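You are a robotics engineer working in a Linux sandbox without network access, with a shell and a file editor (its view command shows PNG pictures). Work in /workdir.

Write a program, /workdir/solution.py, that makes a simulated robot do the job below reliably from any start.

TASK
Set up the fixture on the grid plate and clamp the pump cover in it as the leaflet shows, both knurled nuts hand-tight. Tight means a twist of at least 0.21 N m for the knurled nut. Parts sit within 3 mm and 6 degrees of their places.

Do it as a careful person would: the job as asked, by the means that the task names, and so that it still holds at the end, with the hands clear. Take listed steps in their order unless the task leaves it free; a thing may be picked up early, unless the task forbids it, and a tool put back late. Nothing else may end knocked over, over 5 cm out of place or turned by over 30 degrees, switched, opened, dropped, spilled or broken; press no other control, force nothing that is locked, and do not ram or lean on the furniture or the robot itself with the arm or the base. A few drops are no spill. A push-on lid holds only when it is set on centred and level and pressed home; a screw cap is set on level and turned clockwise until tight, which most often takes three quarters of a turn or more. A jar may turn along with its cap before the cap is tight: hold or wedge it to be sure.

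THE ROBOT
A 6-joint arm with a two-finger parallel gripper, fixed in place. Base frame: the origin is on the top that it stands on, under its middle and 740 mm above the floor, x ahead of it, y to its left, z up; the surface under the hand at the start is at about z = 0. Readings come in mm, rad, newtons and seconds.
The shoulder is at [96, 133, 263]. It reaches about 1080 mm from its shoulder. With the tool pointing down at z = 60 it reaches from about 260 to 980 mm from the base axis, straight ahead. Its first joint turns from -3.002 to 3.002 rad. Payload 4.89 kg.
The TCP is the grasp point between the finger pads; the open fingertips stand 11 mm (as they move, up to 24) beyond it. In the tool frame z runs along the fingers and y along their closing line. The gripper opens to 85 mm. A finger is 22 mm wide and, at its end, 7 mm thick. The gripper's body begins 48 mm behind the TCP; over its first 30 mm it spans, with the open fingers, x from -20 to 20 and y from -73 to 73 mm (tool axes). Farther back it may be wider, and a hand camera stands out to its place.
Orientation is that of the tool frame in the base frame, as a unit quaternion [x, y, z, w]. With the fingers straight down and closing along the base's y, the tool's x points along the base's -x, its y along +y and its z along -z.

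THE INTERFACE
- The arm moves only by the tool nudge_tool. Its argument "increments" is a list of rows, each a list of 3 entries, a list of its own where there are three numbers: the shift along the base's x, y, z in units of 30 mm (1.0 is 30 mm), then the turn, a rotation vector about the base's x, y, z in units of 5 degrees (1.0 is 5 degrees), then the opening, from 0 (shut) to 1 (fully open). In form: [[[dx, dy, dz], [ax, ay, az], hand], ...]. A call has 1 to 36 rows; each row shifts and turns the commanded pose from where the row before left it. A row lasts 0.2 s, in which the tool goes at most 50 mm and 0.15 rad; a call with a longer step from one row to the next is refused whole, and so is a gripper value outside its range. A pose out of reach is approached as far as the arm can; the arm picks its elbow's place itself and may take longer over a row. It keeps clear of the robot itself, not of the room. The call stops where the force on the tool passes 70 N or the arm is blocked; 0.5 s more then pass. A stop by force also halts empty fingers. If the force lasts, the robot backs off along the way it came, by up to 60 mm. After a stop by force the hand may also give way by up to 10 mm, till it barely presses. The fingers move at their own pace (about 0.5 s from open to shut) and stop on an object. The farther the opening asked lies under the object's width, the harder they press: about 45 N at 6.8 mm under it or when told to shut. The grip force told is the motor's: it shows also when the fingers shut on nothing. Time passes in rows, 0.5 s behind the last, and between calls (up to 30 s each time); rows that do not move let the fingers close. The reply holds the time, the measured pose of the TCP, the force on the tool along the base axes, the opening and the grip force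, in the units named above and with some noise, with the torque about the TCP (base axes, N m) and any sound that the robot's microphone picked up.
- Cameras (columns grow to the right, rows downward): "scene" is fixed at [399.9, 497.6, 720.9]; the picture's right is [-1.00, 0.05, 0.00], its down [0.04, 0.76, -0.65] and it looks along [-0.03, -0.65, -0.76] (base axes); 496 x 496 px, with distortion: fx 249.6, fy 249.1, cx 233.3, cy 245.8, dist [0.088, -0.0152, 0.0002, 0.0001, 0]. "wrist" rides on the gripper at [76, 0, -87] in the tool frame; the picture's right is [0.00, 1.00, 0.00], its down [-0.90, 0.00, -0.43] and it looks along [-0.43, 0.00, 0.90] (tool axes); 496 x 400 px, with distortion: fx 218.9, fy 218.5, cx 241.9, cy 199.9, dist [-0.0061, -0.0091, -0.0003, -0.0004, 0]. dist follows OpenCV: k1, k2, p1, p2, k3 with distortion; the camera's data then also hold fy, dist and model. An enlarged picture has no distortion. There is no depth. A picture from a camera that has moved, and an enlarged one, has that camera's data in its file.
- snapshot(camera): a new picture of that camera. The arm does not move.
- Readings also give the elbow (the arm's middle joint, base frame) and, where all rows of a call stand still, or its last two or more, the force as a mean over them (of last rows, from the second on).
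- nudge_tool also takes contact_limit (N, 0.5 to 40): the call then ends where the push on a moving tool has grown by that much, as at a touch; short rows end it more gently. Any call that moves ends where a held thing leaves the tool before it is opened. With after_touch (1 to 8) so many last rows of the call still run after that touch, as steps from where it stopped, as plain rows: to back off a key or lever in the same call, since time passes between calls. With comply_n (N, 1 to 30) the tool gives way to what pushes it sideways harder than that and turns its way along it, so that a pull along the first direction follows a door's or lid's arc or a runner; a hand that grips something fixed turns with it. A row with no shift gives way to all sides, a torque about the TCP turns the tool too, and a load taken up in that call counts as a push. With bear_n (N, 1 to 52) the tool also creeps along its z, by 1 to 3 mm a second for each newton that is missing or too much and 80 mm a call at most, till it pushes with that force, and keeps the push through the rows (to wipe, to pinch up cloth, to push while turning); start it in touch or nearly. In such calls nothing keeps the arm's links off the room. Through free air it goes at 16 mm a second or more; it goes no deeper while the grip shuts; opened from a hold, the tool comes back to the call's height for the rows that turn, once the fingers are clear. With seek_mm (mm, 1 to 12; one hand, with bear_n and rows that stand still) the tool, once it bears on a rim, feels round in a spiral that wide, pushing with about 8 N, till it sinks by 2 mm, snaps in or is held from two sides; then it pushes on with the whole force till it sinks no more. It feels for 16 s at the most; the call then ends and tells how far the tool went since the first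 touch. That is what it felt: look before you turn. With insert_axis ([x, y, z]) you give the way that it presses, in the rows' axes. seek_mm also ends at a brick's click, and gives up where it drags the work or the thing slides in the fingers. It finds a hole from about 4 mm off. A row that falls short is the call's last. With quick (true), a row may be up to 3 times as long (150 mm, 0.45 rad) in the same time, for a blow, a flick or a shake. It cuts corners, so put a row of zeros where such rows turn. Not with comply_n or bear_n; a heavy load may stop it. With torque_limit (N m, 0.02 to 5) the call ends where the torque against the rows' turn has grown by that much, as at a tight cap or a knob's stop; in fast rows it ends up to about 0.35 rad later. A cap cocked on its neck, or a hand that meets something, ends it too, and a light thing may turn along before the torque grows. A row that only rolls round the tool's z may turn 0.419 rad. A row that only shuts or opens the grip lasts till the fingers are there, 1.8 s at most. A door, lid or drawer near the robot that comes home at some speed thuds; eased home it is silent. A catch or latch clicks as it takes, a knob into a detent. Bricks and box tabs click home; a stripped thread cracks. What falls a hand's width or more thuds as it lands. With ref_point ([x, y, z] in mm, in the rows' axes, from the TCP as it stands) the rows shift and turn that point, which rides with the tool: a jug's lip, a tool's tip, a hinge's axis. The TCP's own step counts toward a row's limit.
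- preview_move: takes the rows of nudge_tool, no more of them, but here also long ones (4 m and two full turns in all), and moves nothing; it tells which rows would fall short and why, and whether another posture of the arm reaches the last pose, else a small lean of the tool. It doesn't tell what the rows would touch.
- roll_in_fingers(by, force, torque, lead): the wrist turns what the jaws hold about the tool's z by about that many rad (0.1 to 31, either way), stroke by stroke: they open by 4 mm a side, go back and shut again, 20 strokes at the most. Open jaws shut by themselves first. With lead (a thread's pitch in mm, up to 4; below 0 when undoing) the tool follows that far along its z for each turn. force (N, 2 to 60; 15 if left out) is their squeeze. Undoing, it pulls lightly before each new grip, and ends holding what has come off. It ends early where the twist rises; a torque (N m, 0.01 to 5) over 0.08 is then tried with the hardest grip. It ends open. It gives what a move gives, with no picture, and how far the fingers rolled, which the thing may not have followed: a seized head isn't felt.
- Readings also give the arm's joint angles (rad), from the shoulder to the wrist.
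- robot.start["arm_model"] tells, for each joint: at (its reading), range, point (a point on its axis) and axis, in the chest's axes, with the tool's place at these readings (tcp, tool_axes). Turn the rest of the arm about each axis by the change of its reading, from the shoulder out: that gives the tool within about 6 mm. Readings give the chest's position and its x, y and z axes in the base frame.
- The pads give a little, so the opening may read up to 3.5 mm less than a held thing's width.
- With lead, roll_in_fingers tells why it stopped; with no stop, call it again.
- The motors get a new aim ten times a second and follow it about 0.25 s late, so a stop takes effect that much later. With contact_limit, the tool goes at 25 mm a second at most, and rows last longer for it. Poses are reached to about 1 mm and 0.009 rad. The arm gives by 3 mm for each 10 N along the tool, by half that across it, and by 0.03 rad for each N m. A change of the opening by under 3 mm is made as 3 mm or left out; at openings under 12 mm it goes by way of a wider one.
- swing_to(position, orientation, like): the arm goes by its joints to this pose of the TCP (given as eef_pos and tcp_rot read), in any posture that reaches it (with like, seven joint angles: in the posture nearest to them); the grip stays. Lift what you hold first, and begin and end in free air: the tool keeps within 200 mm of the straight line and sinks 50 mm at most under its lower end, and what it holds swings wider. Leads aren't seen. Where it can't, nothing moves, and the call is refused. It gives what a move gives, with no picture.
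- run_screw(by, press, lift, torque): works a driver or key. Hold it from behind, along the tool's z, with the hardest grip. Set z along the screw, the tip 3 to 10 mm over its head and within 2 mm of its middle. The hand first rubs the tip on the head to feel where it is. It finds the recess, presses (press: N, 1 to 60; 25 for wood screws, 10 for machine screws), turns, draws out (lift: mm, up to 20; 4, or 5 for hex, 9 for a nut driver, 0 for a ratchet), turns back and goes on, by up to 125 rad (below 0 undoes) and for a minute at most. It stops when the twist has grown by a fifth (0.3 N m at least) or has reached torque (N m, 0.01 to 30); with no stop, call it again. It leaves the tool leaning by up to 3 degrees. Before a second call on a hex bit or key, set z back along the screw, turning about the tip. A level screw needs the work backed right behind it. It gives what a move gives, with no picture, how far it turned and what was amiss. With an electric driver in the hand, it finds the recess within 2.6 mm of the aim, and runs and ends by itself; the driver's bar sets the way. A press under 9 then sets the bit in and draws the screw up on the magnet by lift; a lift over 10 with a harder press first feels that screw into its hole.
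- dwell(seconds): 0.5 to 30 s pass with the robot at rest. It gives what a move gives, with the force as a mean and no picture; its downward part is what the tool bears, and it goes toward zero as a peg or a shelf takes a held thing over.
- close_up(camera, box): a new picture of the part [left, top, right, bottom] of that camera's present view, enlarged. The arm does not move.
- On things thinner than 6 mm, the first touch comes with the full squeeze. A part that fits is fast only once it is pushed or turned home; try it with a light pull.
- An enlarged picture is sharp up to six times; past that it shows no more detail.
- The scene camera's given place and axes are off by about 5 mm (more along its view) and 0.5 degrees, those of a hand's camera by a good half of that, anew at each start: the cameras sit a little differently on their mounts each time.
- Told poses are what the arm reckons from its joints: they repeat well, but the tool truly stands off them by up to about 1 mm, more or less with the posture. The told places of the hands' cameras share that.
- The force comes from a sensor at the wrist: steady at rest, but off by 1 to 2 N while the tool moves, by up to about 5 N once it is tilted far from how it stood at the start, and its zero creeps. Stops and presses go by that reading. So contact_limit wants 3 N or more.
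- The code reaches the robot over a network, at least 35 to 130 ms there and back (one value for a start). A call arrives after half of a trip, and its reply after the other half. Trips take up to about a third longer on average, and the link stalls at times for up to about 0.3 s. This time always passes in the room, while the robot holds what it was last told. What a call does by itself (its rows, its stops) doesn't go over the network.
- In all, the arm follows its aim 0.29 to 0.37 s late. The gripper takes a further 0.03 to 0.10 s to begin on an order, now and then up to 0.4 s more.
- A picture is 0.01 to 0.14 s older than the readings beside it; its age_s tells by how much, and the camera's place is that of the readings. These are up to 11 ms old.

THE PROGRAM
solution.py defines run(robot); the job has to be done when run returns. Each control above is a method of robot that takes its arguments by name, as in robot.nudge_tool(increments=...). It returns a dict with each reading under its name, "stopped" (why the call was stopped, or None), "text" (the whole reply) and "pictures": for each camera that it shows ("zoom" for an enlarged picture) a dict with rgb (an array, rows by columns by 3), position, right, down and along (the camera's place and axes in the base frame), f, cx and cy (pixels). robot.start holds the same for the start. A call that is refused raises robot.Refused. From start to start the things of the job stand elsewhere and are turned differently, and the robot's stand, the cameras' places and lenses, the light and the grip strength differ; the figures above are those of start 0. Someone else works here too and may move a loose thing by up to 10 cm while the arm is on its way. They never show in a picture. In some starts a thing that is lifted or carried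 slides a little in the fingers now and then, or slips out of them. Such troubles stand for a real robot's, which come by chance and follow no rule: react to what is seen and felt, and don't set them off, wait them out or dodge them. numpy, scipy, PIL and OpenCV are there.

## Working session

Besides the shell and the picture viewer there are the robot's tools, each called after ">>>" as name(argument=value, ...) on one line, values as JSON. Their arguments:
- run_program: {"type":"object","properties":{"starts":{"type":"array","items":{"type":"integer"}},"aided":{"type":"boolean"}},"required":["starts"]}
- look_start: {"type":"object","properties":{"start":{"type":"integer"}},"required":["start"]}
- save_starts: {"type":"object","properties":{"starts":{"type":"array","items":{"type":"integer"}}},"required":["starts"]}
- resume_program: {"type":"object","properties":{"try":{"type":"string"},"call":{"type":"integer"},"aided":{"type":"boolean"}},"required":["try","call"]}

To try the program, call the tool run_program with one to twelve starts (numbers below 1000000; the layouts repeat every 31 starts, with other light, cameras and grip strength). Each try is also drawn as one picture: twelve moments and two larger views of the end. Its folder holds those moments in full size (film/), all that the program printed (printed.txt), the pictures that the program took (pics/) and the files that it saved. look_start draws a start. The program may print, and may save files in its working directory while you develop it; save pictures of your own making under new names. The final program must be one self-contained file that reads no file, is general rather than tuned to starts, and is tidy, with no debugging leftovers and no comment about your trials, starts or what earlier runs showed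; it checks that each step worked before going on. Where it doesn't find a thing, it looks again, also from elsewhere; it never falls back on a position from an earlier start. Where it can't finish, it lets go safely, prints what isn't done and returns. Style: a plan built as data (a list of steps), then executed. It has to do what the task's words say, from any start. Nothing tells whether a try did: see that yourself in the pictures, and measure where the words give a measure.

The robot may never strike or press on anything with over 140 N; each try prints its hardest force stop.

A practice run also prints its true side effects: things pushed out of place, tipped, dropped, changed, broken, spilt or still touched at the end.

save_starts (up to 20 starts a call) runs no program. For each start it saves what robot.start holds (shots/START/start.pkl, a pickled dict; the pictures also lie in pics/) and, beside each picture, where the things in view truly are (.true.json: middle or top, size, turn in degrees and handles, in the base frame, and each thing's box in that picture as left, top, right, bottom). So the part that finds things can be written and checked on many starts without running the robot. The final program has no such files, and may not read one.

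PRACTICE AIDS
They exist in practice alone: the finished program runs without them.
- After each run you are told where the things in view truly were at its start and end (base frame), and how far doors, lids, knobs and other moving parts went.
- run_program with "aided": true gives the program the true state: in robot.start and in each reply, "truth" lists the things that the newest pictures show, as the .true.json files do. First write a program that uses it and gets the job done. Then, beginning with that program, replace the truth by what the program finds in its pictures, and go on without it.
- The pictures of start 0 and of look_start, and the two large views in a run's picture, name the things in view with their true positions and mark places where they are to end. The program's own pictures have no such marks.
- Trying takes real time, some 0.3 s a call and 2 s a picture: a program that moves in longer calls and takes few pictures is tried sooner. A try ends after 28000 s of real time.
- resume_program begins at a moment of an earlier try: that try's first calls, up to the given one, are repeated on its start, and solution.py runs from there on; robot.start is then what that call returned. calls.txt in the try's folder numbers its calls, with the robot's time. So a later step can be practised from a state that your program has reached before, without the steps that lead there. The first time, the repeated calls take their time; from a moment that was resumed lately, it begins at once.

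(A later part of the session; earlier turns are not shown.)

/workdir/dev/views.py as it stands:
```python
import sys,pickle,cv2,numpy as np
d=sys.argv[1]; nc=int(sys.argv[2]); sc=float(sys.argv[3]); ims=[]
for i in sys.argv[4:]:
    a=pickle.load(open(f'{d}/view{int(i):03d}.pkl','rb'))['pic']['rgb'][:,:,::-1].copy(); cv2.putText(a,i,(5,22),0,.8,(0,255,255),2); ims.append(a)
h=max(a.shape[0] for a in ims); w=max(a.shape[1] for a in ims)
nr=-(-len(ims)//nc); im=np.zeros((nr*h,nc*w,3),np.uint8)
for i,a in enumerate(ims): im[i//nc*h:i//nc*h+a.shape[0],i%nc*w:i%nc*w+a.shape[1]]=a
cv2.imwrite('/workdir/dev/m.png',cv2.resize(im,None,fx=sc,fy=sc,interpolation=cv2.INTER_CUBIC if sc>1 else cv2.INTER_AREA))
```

>>> run_program(starts=[3,5,6,7,8,9], aided=true)

```text
start 3: the program ran to its end; ended at 2523 s after 1783 calls; force stops 2, the hardest at 144 N; side effects: none; picture: runs/023_start3/film.png
truly, at the start (base frame, mm): rest pad middle [754.0, -247.0, 14.0], turned -153.0 degrees; rest pad middle [464.0, -203.0, 14.0], turned 124.0 degrees; locating pin middle [546.0, -255.0, 20.0], turned 87.0 degrees; locating pin middle [822.0, -420.0, 20.0], turned -103.0 degrees; heel post middle [813.0, -34.0, 26.0], turned -31.0 degrees; heel post middle [483.0, -304.0, 26.0], turned 126.0 degrees; datum ball middle [790.0, -222.0, 25.0], turned -52.0 degrees; pump cover middle [310.0, -7.0, 17.0], turned 127.0 degrees; clamp strap middle [420.0, 158.0, 6.0], turned -130.0 degrees; thick washer middle [753.0, -145.0, 17.0], turned 135.0 degrees; clamp strap middle [529.0, 130.0, 6.0], turned -135.0 degrees; thick washer middle [718.0, -110.0, 17.0], turned 135.0 degrees; knurled nut middle [590.0, -27.0, 9.0], turned 43.0 degrees; knurled nut middle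 [650.0, 64.0, 9.0], turned -41.0 degrees
truly, at the end (base frame, mm): rest pad middle [574.0, -210.0, 32.0], turned 38.0 degrees; locating pin middle [336.0, -215.0, 10.0], turned 31.0 degrees; locating pin middle [623.0, -144.0, 31.0], turned -155.0 degrees; heel post middle [813.0, -34.0, 26.0], turned -31.0 degrees; heel post middle [483.0, -304.0, 26.0], turned 126.0 degrees; datum ball middle [790.0, -222.0, 25.0], turned -52.0 degrees; pump cover middle [529.0, -143.0, 45.0], turned 122.0 degrees; clamp strap middle [420.0, 158.0, 6.0], turned -130.0 degrees; thick washer middle [753.0, -145.0, 17.0], turned 135.0 degrees; clamp strap middle [529.0, 130.0, 6.0], turned -135.0 degrees; thick washer middle [718.0, -110.0, 17.0], turned 135.0 degrees; knurled nut middle [590.0, -27.0, 9.0], turned 43.0 degrees; knurled nut middle [650.0, 64.0, 9.0], turned -41.0 degrees
pump cover: stopped in row 3: the force on the tool passed its limit at 70 N (the readings are from after the stop); the commanded pose is now the measured one
pump cover: it was not found
pump cover: it was not found
pump cover: it was not found
pump cover: it was not found
pump cover: it was not found
pump cover: it was not found
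pump cover: it was not found
pump cover: it was not found
pump cover: it was not found
Stopped: the pump cover gives too much trouble
Not done: fit the pump cover at (0, 0)
Not done: fit the heel post at (-120, 0)
Not done: fit the heel post at (120, 0)
Not done: fit the clamp strap at (-86, 0)
Not done: fit the clamp strap at (86, 0)
Not done: fit the thick washer at (-80, 0)
Not done: fit the thick washer at (80, 0)
Not done: screw the knurled nut at (-80, 0)
Not done: screw the knurled nut at (80, 0)
Not done: fit the datum ball at (120, -40)

start 5: the program ran to its end; ended at 932 s after 467 calls; force stops 0; side effects: none; picture: runs/023_start5/film.png
truly, at the start (base frame, mm): rest pad middle [533.0, -221.0, 14.0], turned 22.0 degrees; rest pad middle [806.0, -15.0, 14.0], turned 6.0 degrees; locating pin middle [667.0, 92.0, 20.0], turned 13.0 degrees; locating pin middle [657.0, -298.0, 20.0], turned 139.0 degrees; heel post middle [821.0, -200.0, 26.0], turned 173.0 degrees; heel post middle [789.0, -243.0, 26.0], turned 34.0 degrees; pump cover middle [343.0, 84.0, 17.0], turned 43.0 degrees; clamp strap middle [448.0, 110.0, 6.0], turned 134.0 degrees; thick washer middle [788.0, -110.0, 17.0], turned 135.0 degrees; clamp strap middle [524.0, 162.0, 6.0], turned -4.0 degrees; thick washer middle [752.0, -73.0, 17.0], turned 127.0 degrees; knurled nut middle [710.0, 149.0, 9.0], turned -57.0 degrees; knurled nut middle [867.0, -62.0, 9.0], turned -139.0 degrees
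truly, at the end (base frame, mm): rest pad middle [601.0, -50.0, 22.0], turned 49.0 degrees; locating pin middle [544.0, -106.0, 28.0], turned -2.0 degrees; locating pin middle [658.0, -106.0, 28.0], turned -10.0 degrees; heel post middle [516.0, -21.0, 34.0], turned 172.0 degrees; heel post middle [686.0, -191.0, 34.0], turned 30.0 degrees; datum ball middle [544.0, 7.0, 33.0], turned 30.0 degrees; pump cover middle [601.0, -106.0, 53.0], turned -45.0 degrees; clamp strap middle [662.0, -167.0, 56.0], turned -45.0 degrees; clamp strap middle [540.0, -45.0, 56.0], turned 135.0 degrees; thick washer middle [657.0, -163.0, 65.0], turned 115.0 degrees; knurled nut middle [544.0, -50.0, 77.0], turned -103.0 degrees; knurled nut middle [658.0, -163.0, 77.0], turned -159.0 degrees; leaflet middle [314.0, -226.0, 133.0], turned 131.0 degrees
locating pin: stopped in row 5: the held thing left the tool; the commanded pose is now the measured one
The fixture is set up and the cover is clamped.

start 6: the program ran to its end; ended at 881 s after 430 calls; force stops 0; side effects: none; picture: runs/023_start6/film.png
truly, at the start (base frame, mm): rest pad middle [606.0, 63.0, 14.0], turned -82.0 degrees; rest pad middle [712.0, -360.0, 14.0], turned -60.0 degrees; locating pin middle [596.0, -292.0, 20.0], turned 125.0 degrees; locating pin middle [678.0, -295.0, 20.0], turned -34.0 degrees; heel post middle [645.0, -14.0, 26.0], turned 62.0 degrees; heel post middle [866.0, -124.0, 26.0], turned -155.0 degrees; datum ball middle [757.0, 64.0, 25.0], turned 49.0 degrees; pump cover middle [341.0, 49.0, 17.0], turned 51.0 degrees; clamp strap middle [590.0, 141.0, 6.0], turned -149.0 degrees; clamp strap middle [415.0, -80.0, 6.0], turned 81.0 degrees; knurled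 nut middle [873.0, -48.0, 9.0], turned -115.0 degrees; knurled nut middle [667.0, 114.0, 9.0], turned 15.0 degrees
truly, at the end (base frame, mm): rest pad middle [601.0, -50.0, 22.0], turned -55.0 degrees; locating pin middle [658.0, -106.0, 28.0], turned 131.0 degrees; locating pin middle [544.0, -106.0, 28.0], turned -17.0 degrees; heel post middle [686.0, -191.0, 34.0], turned 10.0 degrees; heel post middle [516.0, -21.0, 34.0], turned -120.0 degrees; datum ball middle [544.0, 7.0, 33.0], turned 112.0 degrees; pump cover middle [601.0, -106.0, 53.0], turned -46.0 degrees; clamp strap middle [540.0, -46.0, 56.0], turned 135.0 degrees; clamp strap middle [662.0, -167.0, 56.0], turned -45.0 degrees; thick washer middle [657.0, -162.0, 65.0], turned 122.0 degrees; knurled nut middle [658.0, -163.0, 77.0], turned -117.0 degrees; knurled nut middle [544.0, -50.0, 77.0], turned -6.0 degrees; leaflet middle [381.0, -292.0, 133.0], turned 131.0 degrees
locating pin: it has slipped out of the fingers
clamp strap: stopped in row 5: the held thing left the tool; the commanded pose is now the measured one
The fixture is set up and the cover is clamped.

start 7: the program ran to its end; ended at 3317 s after 2165 calls; force stops 0; side effects: none; picture: runs/023_start7/film.png
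truly, at the start (base frame, mm): rest pad middle [840.0, -254.0, 14.0], turned 22.0 degrees; rest pad middle [875.0, -125.0, 14.0], turned 64.0 degrees; locating pin middle [759.0, -450.0, 20.0], turned 97.0 degrees; locating pin middle [645.0, -299.0, 20.0], turned 43.0 degrees; heel post middle [701.0, -358.0, 26.0], turned 164.0 degrees; heel post middle [688.0, -12.0, 26.0], turned 154.0 degrees; datum ball middle [918.0, -468.0, 25.0], turned 66.0 degrees; pump cover middle [390.0, 59.0, 17.0], turned 62.0 degrees; clamp strap middle [625.0, 81.0, 6.0], turned -49.0 degrees; clamp strap middle [502.0, 178.0, 6.0], turned 85.0 degrees; knurled nut middle [855.0, 48.0, 9.0], turned -57.0 degrees; knurled nut middle [848.0, -182.0, 9.0], turned 52.0 degrees; leaflet middle [393.0, -316.0, 133.0], turned 146.0 degrees
truly, at the end (base frame, mm): rest pad middle [636.0, -198.0, 22.0], turned -103.0 degrees; rest pad middle [606.0, 19.0, 10.0], turned -156.0 degrees; locating pin middle [719.0, -169.0, 31.0], turned 41.0 degrees; locating pin middle [497.0, -256.0, 10.0], turned -126.0 degrees; heel post middle [607.0, 128.0, 10.0], turned -132.0 degrees; datum ball middle [918.0, -468.0, 25.0], turned 66.0 degrees; pump cover middle [659.0, -18.0, 21.0], turned -102.0 degrees; clamp strap middle [697.0, -202.0, 52.0], turned -47.0 degrees; clamp strap middle [582.0, -79.0, 35.0], turned 72.0 degrees; knurled nut middle [693.0, -198.0, 79.0], turned 152.0 degrees; knurled nut middle [580.0, -85.0, 57.0], turned -66.0 degrees; leaflet middle [393.0, -316.0, 133.0], turned 146.0 degrees
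thick washer: stopped in row 1: the held thing left the tool; the commanded pose is now the measured one
knurled nut: stopped in row 7: the held thing left the tool; the commanded pose is now the measured one
knurled nut: it did not run down tight
knurled nut: it did not run down tight
knurled nut: it was not found
knurled nut: it was not found
knurled nut: it was not found
knurled nut: it was not found
knurled nut: it was not found
Stopped: the knurled nut gives too much trouble
Not done: screw the knurled nut at (80, 0)
Not done: fit the datum ball at (120, -40)

start 8: the program ran to its end; ended at 858 s after 410 calls; force stops 0; side effects: none; picture: runs/023_start8/film.png
truly, at the start (base frame, mm): rest pad middle [693.0, -346.0, 14.0], turned -110.0 degrees; locating pin middle [736.0, -44.0, 20.0], turned -112.0 degrees; locating pin middle [940.0, -179.0, 20.0], turned -82.0 degrees; heel post middle [753.0, -508.0, 26.0], turned -53.0 degrees; heel post middle [649.0, -349.0, 26.0], turned 71.0 degrees; datum ball middle [597.0, -339.0, 25.0], turned 27.0 degrees; pump cover middle [354.0, 15.0, 17.0], turned 79.0 degrees; clamp strap middle [725.0, 172.0, 6.0], turned -98.0 degrees; thick washer middle [824.0, -145.0, 17.0], turned 135.0 degrees; clamp strap middle [804.0, 47.0, 6.0], turned -155.0 degrees; thick washer middle [788.0, -110.0, 17.0], turned 135.0 degrees; knurled nut middle [501.0, 114.0, 9.0], turned 14.0 degrees; knurled nut middle [549.0, -213.0, 9.0], turned -10.0 degrees; leaflet middle [469.0, -400.0, 133.0], turned 137.0 degrees
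truly, at the end (base frame, mm): rest pad middle [636.0, -85.0, 22.0], turned -148.0 degrees; locating pin middle [580.0, -141.0, 28.0], turned -126.0 degrees; locating pin middle [693.0, -142.0, 28.0], turned -81.0 degrees; heel post middle [552.0, -56.0, 34.0], turned 22.0 degrees; heel post middle [721.0, -226.0, 34.0], turned 144.0 degrees; datum ball middle [580.0, -28.0, 33.0], turned 31.0 degrees; pump cover middle [636.0, -142.0, 53.0], turned 134.0 degrees; clamp strap middle [575.0, -80.0, 56.0], turned 135.0 degrees; clamp strap middle [697.0, -202.0, 56.0], turned -45.0 degrees; thick washer middle [692.0, -198.0, 65.0], turned 130.0 degrees; knurled nut middle [580.0, -85.0, 77.0], turned -13.0 degrees; knurled nut middle [693.0, -198.0, 77.0], turned -16.0 degrees; leaflet middle [469.0, -400.0, 133.0], turned 137.0 degrees
The fixture is set up and the cover is clamped.

start 9: the program ran to its end; ended at 876 s after 404 calls; force stops 0; side effects: none; picture: runs/023_start9/film.png
truly, at the start (base frame, mm): rest pad middle [692.0, -4.0, 14.0], turned 105.0 degrees; rest pad middle [629.0, -262.0, 14.0], turned 21.0 degrees; locating pin middle [850.0, -47.0, 20.0], turned -1.0 degrees; locating pin middle [688.0, -282.0, 20.0], turned 129.0 degrees; heel post middle [871.0, -373.0, 26.0], turned -165.0 degrees; heel post middle [750.0, -421.0, 26.0], turned -150.0 degrees; datum ball middle [827.0, -435.0, 25.0], turned -161.0 degrees; pump cover middle [431.0, 168.0, 17.0], turned 80.0 degrees; clamp strap middle [264.0, -11.0, 6.0], turned 91.0 degrees; thick washer middle [788.0, -110.0, 17.0], turned 135.0 degrees; clamp strap middle [704.0, 149.0, 6.0], turned -151.0 degrees; thick washer middle [753.0, -74.0, 17.0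], turned 135.0 degrees; knurled nut middle [630.0, 28.0, 9.0], turned -94.0 degrees; knurled nut middle [549.0, -204.0, 9.0], turned 86.0 degrees; leaflet middle [444.0, -314.0, 133.0], turned 134.0 degrees
truly, at the end (base frame, mm): rest pad middle [601.0, -49.0, 22.0], turned 99.0 degrees; locating pin middle [658.0, -106.0, 28.0], turned -8.0 degrees; locating pin middle [544.0, -106.0, 28.0], turned 169.0 degrees; heel post middle [517.0, -21.0, 34.0], turned -145.0 degrees; heel post middle [686.0, -191.0, 34.0], turned -97.0 degrees; datum ball middle [544.0, 7.0, 33.0], turned -79.0 degrees; pump cover middle [601.0, -106.0, 53.0], turned 135.0 degrees; clamp strap middle [540.0, -45.0, 56.0], turned 135.0 degrees; clamp strap middle [662.0, -167.0, 56.0], turned -45.0 degrees; thick washer middle [657.0, -162.0, 65.0], turned 122.0 degrees; knurled nut middle [658.0, -163.0, 77.0], turned -112.0 degrees; knurled nut middle [544.0, -50.0, 77.0], turned 96.0 degrees; leaflet middle [444.0, -314.0, 133.0], turned 134.0 degrees
The fixture is set up and the cover is clamped.
```

```bash
cd /workdir && n=$(grep -n "TROUBLE" runs/023_start3/log.txt | head -1 | cut -d: -f1); sed -n "$((n-24)),$((n+4))p" runs/023_start3/log.txt | cut -c1-220
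```

```text
===== pump cover (0, 0, 14) 210.1
grasp pump cover 31.11 lean 15.0 tip [8.13, 4.69, 19.39] open 56.0 [565.14, -141.69, 35.66] 0.0
      >  213.2 [621.5, -142.0, 104.9] [0.2, -0.2, -0.2] 28.8  
      >  216.8 [313.7, -7.7, 105.0] [0.5, -0.5, -0.1] 55.4  
      >  218.0 [313.9, -8.7, 75.3] [0.2, -0.6, 0.1] 55.4  
locate pump cover 41 0.91 [1.17, -0.13, -0.13]
    truth [310.0, -7.0, 17.0] 127.0 0 err [-0.03, 0.54, -0.47] tilt 0.08
      > {'contact_limit': 8} 219.3 [314.8, -9.0, 75.1] [0.5, -0.2, 0.2] 55.4  
      > {'contact_limit': 6} 221.7 [307.1, -4.7, 40.0] [0.1, -0.6, 0.0] 55.4  
      >  223.8 [307.3, -4.9, 39.9] [1.0, 0.3, 0.0] 40.7  ['mean force: [0.12, 0.03, 0.77]']
locate pump cover 42 0.87 [0.64, 0.34, -0.19]
    truth [310.0, -6.0, 17.0] 127.0 0 err [0.59, -0.11, -0.66] tilt 0.05
      >  225.7 [307.7, -5.1, 58.5] [0.1, -0.5, -5.0] 40.7  
      >  229.5 [562.2, -141.2, 134.3] [0.2, 0.1, -5.2] 40.7  
      >  230.7 [561.6, -141.0, 110.5] [0.2, -0.2, -4.9] 40.7  
in hand 43 0.87 was 0.86 [0.0, 0.0, 0.0] [-0.0, 0.0, -0.0]
    truth [565.0, -142.0, 87.0] 134.0 0 err [0.01, 0.21, -0.06] tilt 0.07
      > {'contact_limit': 8} 232.5 [561.6, -141.1, 91.5] [0.2, -0.2, -4.8] 40.7  
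      > {'contact_limit': 8} 235.4 [562.1, -140.9, 76.3] [1.6, 0.4, -3.4] 40.3 stopped in row 10: the force on the tool changed by as much as was asked 
depth [0.37, 0.04, 0.08] end 0.39
      >  236.4 [562.1, -141.1, 76.5] [0.5, -0.7, -0.2] 40.3  
      >  237.4 [562.1, -141.0, 76.4] [-0.6, 0.8, 5.4] 40.3  
      >  239.4 [560.3, -142.4, 79.6] [-6.2, -4.5, 0.2] 51.5 stopped in row 1: the force on the tool passed its limit at 144 N (the readings are from after the stop) ['mean force: [0.14, 0.2, 4.51]', 'heard: thud', 'stops
      >  240.6 [563.7, -141.9, 86.6] [0.4, -0.3, -0.2] 50.0 stopped in row 3: the force on the tool passed its limit at 70 N (the readings are from after the stop) ['stops so far: 2, the hardest at 144 N']
TROUBLE stopped in row 3: the force on the tool passed its limit at 70 N (the readings are from after the stop); the commanded pose is now the measured one
      >  242.4 [569.8, -143.4, 135.8] [0.3, -0.1, -0.2] 50.0  ['stops so far: 2, the hardest at 144 N']
      >  244.9 [571.7, -135.4, 287.3] [0.6, -0.2, -0.6] 85.3  ['stops so far: 2, the hardest at 144 N']
      >  249.0 [567.2, -150.0, 287.8] [0.1, -0.1, 0.1] 85.3  ['stops so far: 2, the hardest at 144 N']
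      >  250.6 [569.6, -154.6, 228.5] [0.0, -0.5, 0.3] 85.3  ['stops so far: 2, the hardest at 144 N']
```

```bash
cd /workdir && grep -n "TROUBLE\|=====\|roll_in\|^left" runs/023_start7/log.txt | cut -c1-250 | sed -n 11,40p
```

```text
324:TROUBLE stopped in row 1: the held thing left the tool; the commanded pose is now the measured one
341:===== thick washer (-80, 0, 40) 400.9
366:===== thick washer (80, 0, 40) 423.9
390:===== knurled nut (-80, 0, 46) 446.6
406:TROUBLE stopped in row 7: the held thing left the tool; the commanded pose is now the measured one
427:===== knurled nut (-80, 0, 46) 485.9
447:      roll_in_fingers {'by': 31, 'force': 20, 'torque': 0.35, 'lead': 1.25} 575.5 [691.9, -197.1, 89.3] [-0.2, -0.9, -0.2] 45.6  ['mean force: [-0.11, -0.75, 0.19]', 'fingers rolled: 17.802', 'strokes: 7']
448:left -5.64
449:      roll_in_fingers {'by': -31, 'force': 30, 'lead': -1.25} 586.2 [692.7, -196.2, 94.8] [0.3, -0.9, -1.8] 30.4 it has come off its thread and is still held ['fingers rolled: -5.236', 'strokes: 2']
450:TROUBLE it did not run down tight
465:===== knurled nut (-80, 0, 46) 609.7
480:      roll_in_fingers {'by': 31, 'force': 20, 'torque': 0.35, 'lead': 1.25} 696.8 [692.2, -196.8, 99.6] [-0.2, -0.9, -0.9] 45.6  ['mean force: [-0.18, -0.89, -0.86]', 'fingers rolled: 16.581', 'strokes: 6']
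481:left 4.39
482:      roll_in_fingers {'by': 31, 'force': 20, 'torque': 0.35, 'lead': 1.25} 760.7 [692.2, -197.0, 95.8] [-0.5, -0.7, -0.4] 45.6  ['mean force: [-0.38, -0.77, -0.31]', 'fingers rolled: 15.533', 'strokes: 6']
483:left 0.59
484:      roll_in_fingers {'by': 31, 'force': 20, 'torque': 0.35, 'lead': 1.25} 797.1 [692.9, -197.0, 94.9] [0.2, -0.9, -0.5] 46.0 the twist at the wrist rose to the torque asked for ['mean force: [0.08, -0.77, -0.6]', 'fingers rolled: 5.306', 'strok
485:left -0.3
489:===== knurled nut (80, 0, 46) 799.6
509:      roll_in_fingers {'by': 31, 'force': 20, 'torque': 0.35, 'lead': 1.25} 892.3 [578.7, -83.6, 96.2] [0.1, -0.8, -0.9] 47.6  ['mean force: [-0.03, -0.61, -0.87]', 'fingers rolled: 18.151', 'strokes: 7']
510:left 1.53
511:      roll_in_fingers {'by': 31, 'force': 20, 'torque': 0.35, 'lead': 1.25} 944.9 [579.0, -83.7, 92.3] [0.0, -1.5, -0.1] 7.6 the grip shut on nothing ['mean force: [-0.25, -0.5, 0.34]', 'heard: thud', 'fingers rolled: 9.425', 'strokes: 4']
512:left -2.36
513:TROUBLE it did not run down tight
577:===== knurled nut (80, 0, 46) 1168.3
633:TROUBLE it was not found
691:===== knurled nut (80, 0, 46) 1557.7
747:TROUBLE it was not found
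815:===== knurled nut (80, 0, 46) 1975.1
872:TROUBLE it was not found
940:===== knurled nut (80, 0, 46) 2403.7
```

```bash
cd /workdir && for r in 014_start0 015_start2 015_start3 015_start4 015_start5 015_start6 015_start7 023_start3 023_start5 023_start6 023_start7 023_start8 023_start9; do echo "== $r"; awk '/^===== pump cover/{f=1} f&&/^grasp pump/{print} f&&/^depth/{print; c=1; next} c&&c<6{print; c++} c==6{exit}' runs/$r/log.txt | cut -c1-135 | grep -v "^locate\|truth"; done
```

```text
== 014_start0
grasp pump cover 33.81 lean 10.0 tip [-2.07, 7.73, 18.41] open 56.0 [564.53, -71.06, 35.56] 0.0
depth [0.58, 0.18, 0.19] end 0
      >  260.9 [562.7, -74.5, 75.8] [0.0, 0.1, 0.9] 49.7  ['mean force: [0.04, 0.18, 0.36]']
      >  262.4 [565.4, -69.8, 107.5] [0.1, 0.3, 0.2] 49.7  
===== heel post (-120, 0, -14) 262.4
== 015_start2
grasp pump cover 24.14 lean 25.0 tip [7.54, 4.36, 21.38] open 56.0 [600.68, -176.58, 35.86] 0.0
depth [-0.1, 0.08, 0.07] end 0
      >  223.1 [600.4, -177.0, 78.4] [-0.6, -0.2, 0.6] 49.7  ['mean force: [-0.24, -0.12, 0.11]']
      >  224.7 [616.8, -180.4, 110.3] [-0.4, -0.2, 0.3] 49.7  
===== heel post (-120, 0, -14) 224.7
== 015_start3
grasp pump cover 31.11 lean 15.0 tip [8.13, 4.69, 19.39] open 56.0 [565.3, -142.22, 35.66] 0.0
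depth [0.23, 0.25, -0.5] end 0
      >  223.9 [562.0, -140.6, 75.6] [0.4, -0.4, 0.3] 50.0  ['mean force: [0.64, -0.4, -0.5]']
      >  225.5 [570.7, -142.6, 109.2] [0.1, -0.7, -0.7] 50.0  
===== heel post (-120, 0, -14) 225.5
== 015_start4
grasp pump cover 33.74 lean 10.0 tip [-5.66, 5.66, 18.41] open 56.0 [598.97, -107.14, 35.46] 0.0
depth [0.48, -0.26, 0.75] end 0.54
      >  234.7 [599.8, -101.9, 74.7] [-0.2, -0.8, 1.1] 50.0  ['mean force: [-0.12, -0.43, -0.17]']
      >  236.2 [600.7, -107.8, 109.3] [-0.6, 0.1, 0.5] 50.0  
===== heel post (-120, 0, -14) 236.2
== 015_start5
grasp pump cover 36.54 lean 5.0 tip [-0.14, 0.51, 17.52] open 56.0 [601.18, -105.6, 35.66] 0.0
depth [-0.23, -0.34, -0.46] end 0
      >  215.4 [599.8, -106.6, 82.6] [0.3, -1.6, 1.3] 50.0 stopped in row 1: the force on the tool passed its limit at 70 N (the readin
      >  216.1 [601.0, -107.8, 83.7] [-0.4, 0.8, 1.0] 50.0 stopped in row 1: the force on the tool passed its limit at 100 N (the readi
TROUBLE stopped in row 1: the force on the tool passed its limit at 100 N (the readings are from after the stop); the commanded pose is
      >  217.8 [600.5, -108.2, 132.8] [0.6, 0.4, -0.5] 50.7  ['stops so far: 2, the hardest at 100 N']
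      >  221.6 [630.7, -113.0, 197.6] [0.2, 0.7, -0.5] 84.7  ['stops so far: 2, the hardest at 100 N']
== 015_start6
grasp pump cover 36.56 lean 5.0 tip [-0.14, 0.51, 17.52] open 56.0 [601.09, -105.25, 35.96] 0.0
depth [0.39, -0.59, -0.26] end 0
      >  218.4 [599.9, -107.3, 74.5] [0.0, 0.2, 0.4] 49.7  ['mean force: [0.02, 0.24, -0.44]']
      >  220.8 [598.8, -109.6, 105.0] [0.4, 0.3, -0.2] 49.7  
===== heel post (-120, 0, -14) 220.8
== 015_start7
grasp pump cover 38.65 lean 0.0 tip [-0.0, -0.0, 16.7] open 56.0 [636.5, -139.63, 35.06] 0.0
depth [0.09, -0.41, -0.25] end 0
      >  242.4 [635.3, -140.2, 73.7] [-34.2, -2.1, -2.6] 51.2 stopped in row 1: the force on the tool passed its limit at 204 N (the re
      >  243.8 [636.8, -140.3, 82.8] [2.2, -0.9, 5.1] 51.2 stopped in row 2: the force on the tool passed its limit at 85 N (the readin
TROUBLE stopped in row 2: the force on the tool passed its limit at 85 N (the readings are from after the stop); the commanded pose is 
      >  245.3 [635.7, -140.9, 80.9] [2.4, -1.0, 4.9] 60.0 stopped in row 1: the force on the tool passed its limit at 167 N (the readi
      >  247.1 [635.4, -140.9, 132.5] [0.9, -0.2, -1.5] 59.2  ['stops so far: 3, the hardest at 204 N']
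== 023_start3
grasp pump cover 31.11 lean 15.0 tip [8.13, 4.69, 19.39] open 56.0 [565.14, -141.69, 35.66] 0.0
depth [0.37, 0.04, 0.08] end 0.39
      >  236.4 [562.1, -141.1, 76.5] [0.5, -0.7, -0.2] 40.3  
      >  237.4 [562.1, -141.0, 76.4] [-0.6, 0.8, 5.4] 40.3  
      >  239.4 [560.3, -142.4, 79.6] [-6.2, -4.5, 0.2] 51.5 stopped in row 1: the force on the tool passed its limit at 144 N (the read
      >  240.6 [563.7, -141.9, 86.6] [0.4, -0.3, -0.2] 50.0 stopped in row 3: the force on the tool passed its limit at 70 N (the readi
TROUBLE stopped in row 3: the force on the tool passed its limit at 70 N (the readings are from after the stop); the commanded pose is 
== 023_start5
grasp pump cover 36.54 lean 5.0 tip [-0.14, 0.51, 17.52] open 56.0 [600.74, -105.98, 35.66] 0.0
depth [0.03, -0.14, -0.83] end 0.68
      >  339.5 [600.6, -106.9, 73.8] [0.0, 1.2, -0.7] 40.0  
      >  340.4 [600.8, -107.0, 73.7] [-0.4, 1.6, 6.1] 40.0  
      >  341.9 [600.6, -107.0, 73.7] [0.6, 1.3, 0.6] 49.6  ['mean force: [0.43, 1.26, 0.02]']
      >  343.4 [598.8, -109.3, 104.3] [0.1, 1.1, 0.0] 49.6  
== 023_start6
grasp pump cover 36.56 lean 5.0 tip [-0.14, 0.51, 17.52] open 56.0 [600.9, -106.13, 35.86] 0.0
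depth [-0.44, 0.14, -0.64] end 0
      >  266.1 [600.7, -106.8, 78.7] [-1.0, 0.9, -0.1] 40.0  
      >  267.0 [600.8, -106.8, 78.6] [-1.4, 0.7, 5.4] 40.0  
      >  269.0 [600.7, -106.8, 78.6] [-0.2, 0.1, 0.0] 49.7  ['mean force: [-0.3, 0.14, -0.49]']
      >  270.3 [599.9, -108.2, 103.9] [0.4, 0.3, -0.5] 49.7  
== 023_start7
grasp pump cover 38.65 lean 0.0 tip [-0.0, -0.0, 16.7] open 56.0 [635.63, -140.23, 35.06] 0.0
depth [0.82, 0.03, -0.55] end 0.51
      >  249.3 [638.3, -140.2, 72.7] [-0.7, -2.3, 6.4] 40.0  
      >  250.3 [638.3, -140.2, 72.7] [-1.8, -1.3, 11.3] 40.0  
      >  252.3 [638.3, -140.2, 72.7] [-0.2, -0.5, -0.3] 49.6  ['mean force: [0.06, -0.5, -0.88]']
      >  253.8 [638.0, -139.9, 99.8] [0.2, -0.1, -0.8] 49.6  
== 023_start8
grasp pump cover 36.57 lean 5.0 tip [-0.14, 0.51, 17.52] open 56.0 [635.48, -140.74, 35.06] 0.0
depth [0.29, 0.29, 0.08] end 0
      >  275.9 [636.5, -138.6, 74.9] [0.1, 0.3, -0.5] 40.1  
      >  276.8 [636.6, -138.6, 74.8] [-2.2, 0.3, 4.1] 40.1  
      >  278.7 [636.5, -138.6, 74.9] [-0.2, 0.0, 0.0] 49.7  ['mean force: [-0.3, -0.05, -0.25]']
      >  280.2 [637.3, -137.0, 103.3] [0.1, 0.0, 0.4] 49.7  
== 023_start9
grasp pump cover 38.65 lean 0.0 tip [-0.0, -0.0, 16.7] open 56.0 [600.72, -106.33, 35.86] 0.0
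depth [0.16, -0.17, 0.06] end 0.86
      >  249.5 [602.0, -106.4, 74.0] [-0.1, -0.9, -0.2] 40.0  
      >  250.4 [602.0, -106.4, 74.0] [-1.0, 0.0, 5.9] 40.0  
      >  252.4 [601.9, -106.3, 74.0] [0.4, -0.5, 0.3] 49.7  ['mean force: [0.23, -0.58, -0.13]']
      >  254.0 [602.6, -106.7, 102.8] [0.1, -0.5, -0.2] 49.7  
```

```bash
cd /workdir && grep -n " 23[5-9]\.[0-9] s" runs/023_start3/calls.txt; ls runs/023_start3/film; python dev/views.py runs/023_start3 3 0.9 42 43 44
```

```text
181:181 235.4 s nudge_tool
182:182 236.4 s nudge_tool
183:183 237.4 s nudge_tool
184:184 239.4 s nudge_tool
00_0s.png
01_50s.png
02_122s.png
03_190s.png
04_317s.png
05_521s.png
06_811s.png
07_1005s.png
08_1246s.png
09_1557s.png
10_2086s.png
11_2523s.png
```

View /workdir/dev/m.png

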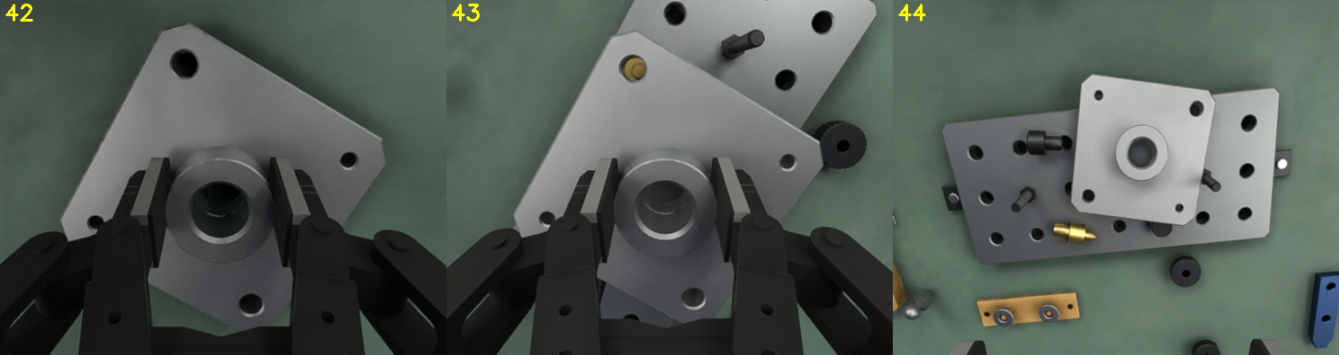

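```bash
cd /workdir && cat > solution.py <<'E'
import numpy as np, cv2
Z = [0, 0, 0]
def run(robot):
    ims=[]
    def n(rows, **k):
        s = robot.nudge_tool(increments=rows, **k)
        print(k or '', s['time'], s['eef_pos'], s['contact_force'], s['ft_torque'], s['opening'], (s['stopped'] or '')[:70], [l for l in s['text'].split('\n') if l.startswith(('heard'))])
        return s
    def tr():
        r=robot.close_up(camera='wrist',box=[120,40,380,250]); ims.append(r['pictures']['zoom']['rgb'])
        print('   ', *[(t['name'][-3:], [round(c) for c in t['centre']], t['tilt'], t['yaw']) for t in r['truth'] if t['name'][-3:] in ('pad', 'pin', 'ver')])
    tr()
    n([[[0,0,1e-3],Z,50/85]])
    for k in range(7): tr()
    n([[Z,Z,50/85]])
    tr()
    for i,im in enumerate(ims): cv2.imwrite('e%d.png'%i,im[:,:,::-1])
E
```

```text
(no output)
```

>>> resume_program(try="023_start3", call=183, aided=true)

```text
start 3: the program ran to its end; ended at 242 s after 11 calls; force stops 1, the hardest at 70 N; side effects: none; picture: runs/024_start3/film.png
truly, at the start (base frame, mm): rest pad middle [754.0, -247.0, 14.0], turned -153.0 degrees; rest pad middle [464.0, -203.0, 14.0], turned 124.0 degrees; locating pin middle [546.0, -255.0, 20.0], turned 87.0 degrees; locating pin middle [822.0, -420.0, 20.0], turned -103.0 degrees; heel post middle [813.0, -34.0, 26.0], turned -31.0 degrees; heel post middle [483.0, -304.0, 26.0], turned 126.0 degrees; datum ball middle [790.0, -222.0, 25.0], turned -52.0 degrees; pump cover middle [310.0, -7.0, 17.0], turned 127.0 degrees; clamp strap middle [420.0, 158.0, 6.0], turned -130.0 degrees; thick washer middle [753.0, -145.0, 17.0], turned 135.0 degrees; clamp strap middle [529.0, 130.0, 6.0], turned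 -135.0 degrees; thick washer middle [718.0, -110.0, 17.0], turned 135.0 degrees; knurled nut middle [590.0, -27.0, 9.0], turned 43.0 degrees; knurled nut middle [650.0, 64.0, 9.0], turned -41.0 degrees
truly, at the end (base frame, mm): rest pad middle [566.0, -85.0, 22.0], turned -103.0 degrees; rest pad middle [565.0, -198.0, 22.0], turned 124.0 degrees; locating pin middle [452.0, -85.0, 31.0], turned -3.0 degrees; locating pin middle [637.0, -116.0, 32.0], turned 143.0 degrees; heel post middle [813.0, -34.0, 26.0], turned -31.0 degrees; heel post middle [483.0, -304.0, 26.0], turned 126.0 degrees; datum ball middle [790.0, -222.0, 25.0], turned -52.0 degrees; pump cover middle [569.0, -147.0, 54.0], turned 169.0 degrees; clamp strap middle [420.0, 158.0, 6.0], turned -130.0 degrees; thick washer middle [753.0, -145.0, 17.0], turned 135.0 degrees; clamp strap middle [529.0, 130.0, 6.0], turned -135.0 degrees; thick washer middle [718.0, -110.0, 17.0], turned 135.0 degrees; knurled nut middle [590.0, -27.0, 9.0], turned 43.0 degrees; knurled nut middle [650.0, 64.0, 9.0], turned -41.0 degrees; leaflet middle [360.0, -376.0, 133.0], turned 139.0 degrees
    ('pad', [565, -85, 22], 0, -146.0) ('pad', [565, -198, 22], 0, 133.0) ('pin', [509, -141, 28], 0, 100.0) ('pin', [622, -142, 28], 2, -91.0) ('ver', [565, -142, 53], 0, 134.0)
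 239.2 [563.6, -141.3, 83.0] [2.3, -0.2, 0.5] [0.15, 0.17, -0.03] 47.9 stopped in row 1: the force on the tool passed its limit at 70 N (the  []
    ('pad', [565, -85, 23], 3, -149.0) ('pad', [564, -199, 29], 9, 101.0) ('pin', [456, -96, 35], 106, -24.0) ('pin', [639, -126, 34], 77, -69.0) ('ver', [581, -143, 59], 6, 155.0)
    ('pad', [565, -85, 26], 6, -100.0) ('pad', [566, -198, 23], 2, 125.0) ('pin', [444, -90, 33], 99, 152.0) ('pin', [639, -119, 32], 93, 145.0) ('ver', [574, -147, 56], 3, 164.0)
    ('pad', [566, -85, 22], 0, -103.0) ('pad', [565, -198, 22], 0, 124.0) ('pin', [451, -87, 32], 90, -145.0) ('pin', [637, -116, 32], 98, 143.0) ('ver', [569, -147, 54], 5, 168.0)
    ('pad', [566, -85, 22], 0, -103.0) ('pad', [565, -198, 22], 0, 124.0) ('pin', [453, -85, 31], 80, -24.0) ('pin', [637, -116, 32], 99, 143.0) ('ver', [569, -147, 54], 5, 169.0)
    ('pad', [566, -85, 22], 0, -103.0) ('pad', [565, -198, 22], 0, 124.0) ('pin', [452, -85, 31], 80, -3.0) ('pin', [637, -116, 32], 99, 143.0) ('ver', [569, -147, 54], 5, 169.0)
    ('pad', [566, -85, 22], 0, -103.0) ('pad', [565, -198, 22], 0, 124.0) ('pin', [452, -85, 31], 80, -3.0) ('pin', [637, -116, 32], 99, 143.0) ('ver', [569, -147, 54], 5, 169.0)
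    ('pad', [566, -85, 22], 0, -103.0) ('pad', [565, -198, 22], 0, 124.0) ('pin', [452, -85, 31], 80, -3.0) ('pin', [637, -116, 32], 99, 143.0) ('ver', [569, -147, 54], 5, 169.0)
 241.4 [562.3, -143.5, 82.3] [0.5, 0.0, -0.5] [0.0, 0.08, 0.01] 50.4  []
    ('pad', [566, -85, 22], 0, -103.0) ('pad', [565, -198, 22], 0, 124.0) ('pin', [452, -85, 31], 80, -3.0) ('pin', [637, -116, 32], 99, 143.0) ('ver', [569, -147, 54], 5, 169.0)
```

```bash
cd /workdir && for r in 016 017 018; do echo == $r; cut -c1-210 runs/${r}_start7/printed.txt; done; python - <<'E'
import cv2,numpy as np
im=cv2.imread('/workdir/runs/024_start3/e0.png'); print(im.shape)
cv2.imwrite('/workdir/dev/m.png',cv2.resize(im,None,fx=2,fy=2,interpolation=cv2.INTER_CUBIC))
E
```

```text
== 016
{} 242.6 [636.1, -140.0, 72.9] [3.3, -1.4, -1.9] [0.03, -0.07, 0.09] 40.0 None [3.3, -1.37, -1.82] None
[('t pad', [636.0, -198.0, 22.0], 0), ('t pad', [636.0, -85.0, 22.0], 0), ('g pin', [692.0, -141.0, 28.0], 2), ('g pin', [579.0, -141.0, 28.0], 2), ('cover', [635.0, -141.0, 54.0], 1)]
{'contact_limit': 12} 244.8 [636.6, -140.1, 72.0] [1.9, -2.3, -3.0] [-0.01, -0.05, 0.06] 40.0 stopped in row 6: the force on the tool changed by as much as was asked; the commanded pose now lies on the row's li
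[('t pad', [636.0, -198.0, 22.0], 0), ('t pad', [636.0, -85.0, 22.0], 0), ('g pin', [693.0, -141.0, 28.0], 1), ('g pin', [579.0, -141.0, 28.0], 0), ('cover', [636.0, -141.0, 53.0], 0)]
{} 246.3 [636.3, -140.1, 72.4] [2.3, -2.3, -2.9] [-0.05, -0.01, 0.06] 40.0 None [2.42, -2.09, -2.85] None
{} 247.2 [637.5, -139.8, 78.9] [10.2, 13.5, 9.9] [-1.74, 0.44, 0.09] 50.4 stopped in row 1: the force on the tool passed its limit at 85 N (the readings are from after the stop); the commanded pose is now the m
[('t pad', [636.0, -198.0, 23.0], 1), ('t pad', [636.0, -85.0, 22.0], 0), ('g pin', [697.0, -145.0, 36.0], 21), ('g pin', [580.0, -142.0, 29.0], 0), ('cover', [635.0, -146.0, 69.0], 4)]
{} 249.5 [638.9, -142.5, 174.4] [0.2, 0.0, -0.9] [-0.01, 0.01, 0.0] 48.8 None None None
[('t pad', [636.0, -198.0, 22.0], 0), ('t pad', [636.0, -85.0, 22.0], 0), ('g pin', [697.0, -145.0, 36.0], 22), ('g pin', [580.0, -142.0, 28.0], 0), ('cover', [632.0, -146.0, 68.0], 5)]
== 017
 243.0 [636.3, -140.0, 72.7] [1.1, -0.4, -3.7] [0.02, -0.11, 0.05] 40.0 38.1  
 244.3 [636.4, -140.0, 73.1] [0.3, -0.5, -4.8] [0.04, -0.06, 0.02] 40.0 25.5  
 245.7 [636.5, -140.1, 72.7] [0.6, -0.5, -4.5] [0.0, 0.01, 0.03] 40.0 21.4  
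 246.7 [643.8, -146.2, 87.6] [2.6, -0.1, 2.9] [-0.19, 0.22, 0.0] 46.8 5.4 stopped in row 2: the force on the tool passed its limit at 160 N (the 
    ('pad', [636, -85, 22], 0) ('pin', [430, -114, 29], 17) ('ver', [635, -149, 53], 1)
== 018
 242.4 [636.3, -140.0, 72.7] [1.9, -2.5, 0.5] [0.11, 0.04, 0.17] 40.0 38.5  
 243.5 [636.4, -140.3, 72.4] [3.7, -1.5, 2.6] [0.25, 0.02, 0.16] 40.0 38.1  
 244.7 [636.4, -140.4, 72.4] [3.7, -1.5, 2.7] [0.2, 0.0, 0.17] 40.0 38.2  
 245.9 [636.6, -140.4, 72.0] [0.2, -2.1, 5.8] [0.22, 0.07, 0.18] 40.0 38.6  
    ('pad', [636, -85, 22], 0) ('pin', [693, -141, 28], 0) ('pin', [579, -141, 28], 0) ('ver', [636, -141, 53], 0)
 248.1 [636.6, -140.3, 72.0] [0.4, -0.1, 0.0] [0.01, 0.04, 0.01] 50.8 0.1  
    ('pad', [636, -85, 22], 0) ('pin', [693, -141, 28], 0) ('pin', [579, -141, 28], 0) ('ver', [636, -141, 53], 0)
 249.8 [635.1, -139.3, 157.6] [0.6, -0.3, -0.4] [0.04, 0.07, -0.01] 50.8 0.0  
    ('pad', [636, -85, 22], 0) ('pin', [693, -141, 28], 0) ('pin', [579, -141, 28], 0) ('ver', [636, -141, 53], 0)
(394, 496, 3)
```

View /workdir/dev/m.png

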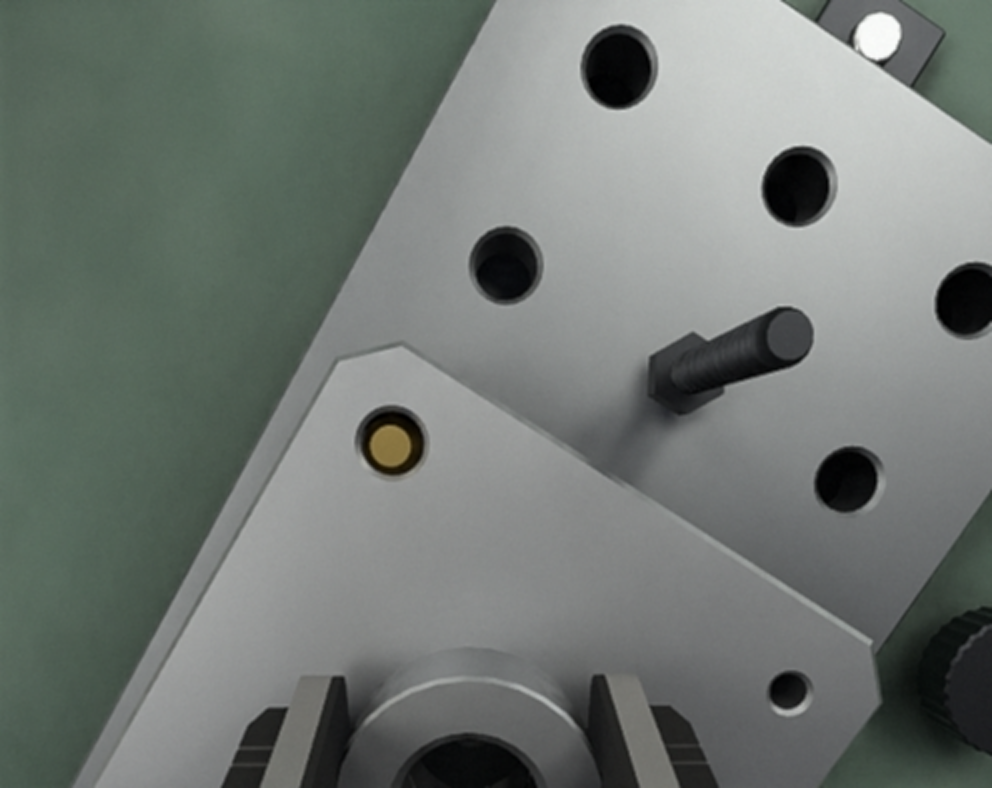

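```bash
cd /workdir && cat > dev/exp_head.py <<'E'
import numpy as np
Z = [0, 0, 0]
def run(robot):
    def n(rows, **k):
        s = robot.nudge_tool(increments=rows, **k)
        t = robot.close_up(camera='wrist',box=[0,0,496,400])['truth']
        print(k or '', s['eef_pos'], s['contact_force'], s['ft_torque'], s['opening'], (s['stopped'] or '')[:60], '|', *[(q['name'][-3:], q['tilt'], round(q['centre'][2])) for q in t if q['name'][-3:] in ('pin', 'ver') and q['centre'][2] > 21])
        return s
E
cat dev/exp_head.py > solution.py; cat >> solution.py <<'E'
    for k in range(4): n([[[0,0,-1.8/30],Z,0]])
    n([[Z,Z,0]]*3)
    for k in range(2): n([[[0,0,3.6/30],Z,0]])
    n([[Z,Z,50/85]])
    n([[Z,Z,50/85]]*5)
E
```

```text
(no output)
```

>>> resume_program(try="023_start3", call=183, aided=true)

```text
start 3: the program ran to its end; ended at 250 s after 18 calls; force stops 0; side effects: none; picture: runs/025_start3/film.png
truly, at the start (base frame, mm): rest pad middle [754.0, -247.0, 14.0], turned -153.0 degrees; rest pad middle [464.0, -203.0, 14.0], turned 124.0 degrees; locating pin middle [546.0, -255.0, 20.0], turned 87.0 degrees; locating pin middle [822.0, -420.0, 20.0], turned -103.0 degrees; heel post middle [813.0, -34.0, 26.0], turned -31.0 degrees; heel post middle [483.0, -304.0, 26.0], turned 126.0 degrees; datum ball middle [790.0, -222.0, 25.0], turned -52.0 degrees; pump cover middle [310.0, -7.0, 17.0], turned 127.0 degrees; clamp strap middle [420.0, 158.0, 6.0], turned -130.0 degrees; thick washer middle [753.0, -145.0, 17.0], turned 135.0 degrees; clamp strap middle [529.0, 130.0, 6.0], turned -135.0 degrees; thick washer middle [718.0, -110.0, 17.0], turned 135.0 degrees; knurled nut middle [590.0, -27.0, 9.0], turned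 43.0 degrees; knurled nut middle [650.0, 64.0, 9.0], turned -41.0 degrees
truly, at the end (base frame, mm): locating pin middle [509.0, -141.0, 28.0], turned 100.0 degrees; locating pin middle [622.0, -142.0, 28.0], turned -91.0 degrees; heel post middle [813.0, -34.0, 26.0], turned -31.0 degrees; heel post middle [483.0, -304.0, 26.0], turned 126.0 degrees; datum ball middle [790.0, -222.0, 25.0], turned -52.0 degrees; pump cover middle [565.0, -141.0, 53.0], turned 134.0 degrees; clamp strap middle [420.0, 158.0, 6.0], turned -130.0 degrees; thick washer middle [753.0, -145.0, 17.0], turned 135.0 degrees; clamp strap middle [529.0, 130.0, 6.0], turned -135.0 degrees; thick washer middle [718.0, -110.0, 17.0], turned 135.0 degrees; knurled nut middle [590.0, -27.0, 9.0], turned 43.0 degrees; knurled nut middle [650.0, 64.0, 9.0], turned -41.0 degrees; leaflet middle [360.0, -376.0, 133.0], turned 139.0 degrees
 [562.0, -140.7, 76.0] [-1.9, 2.0, 10.1] [-0.13, 0.2, 0.31] 40.3  | ('pin', 0, 28) ('pin', 0, 28) ('ver', 0, 53)
 [562.0, -140.7, 75.9] [-3.9, 1.6, 14.0] [-0.11, 0.15, 0.32] 40.3  | ('pin', 0, 28) ('pin', 0, 28) ('ver', 0, 53)
 [562.7, -140.7, 74.4] [-3.4, 1.4, 15.2] [-0.02, 0.12, 0.3] 40.3  | ('pin', 0, 28) ('pin', 0, 28) ('ver', 0, 53)
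 [562.7, -140.7, 74.4] [-1.6, 3.4, 18.8] [-0.02, 0.1, 0.33] 40.3  | ('pin', 0, 28) ('pin', 0, 28) ('ver', 0, 53)
 [562.7, -140.7, 74.4] [-1.6, 3.4, 18.5] [-0.03, 0.06, 0.33] 40.3  | ('pin', 0, 28) ('pin', 0, 28) ('ver', 0, 53)
 [562.6, -140.7, 74.4] [1.0, 2.3, 10.6] [-0.05, 0.15, 0.2] 40.3  | ('pin', 0, 28) ('pin', 0, 28) ('ver', 0, 53)
 [562.4, -140.8, 74.5] [3.7, 0.5, -0.4] [-0.04, 0.01, 0.26] 40.3  | ('pin', 0, 28) ('pin', 1, 28) ('ver', 0, 53)
 [562.5, -140.7, 74.4] [0.1, -0.2, -0.5] [0.01, 0.04, 0.0] 50.4  | ('pin', 0, 28) ('pin', 0, 28) ('ver', 0, 53)
 [562.5, -140.7, 74.4] [0.3, -0.1, -0.5] [0.0, 0.06, 0.0] 50.4  | ('pin', 0, 28) ('pin', 0, 28) ('ver', 0, 53)
```

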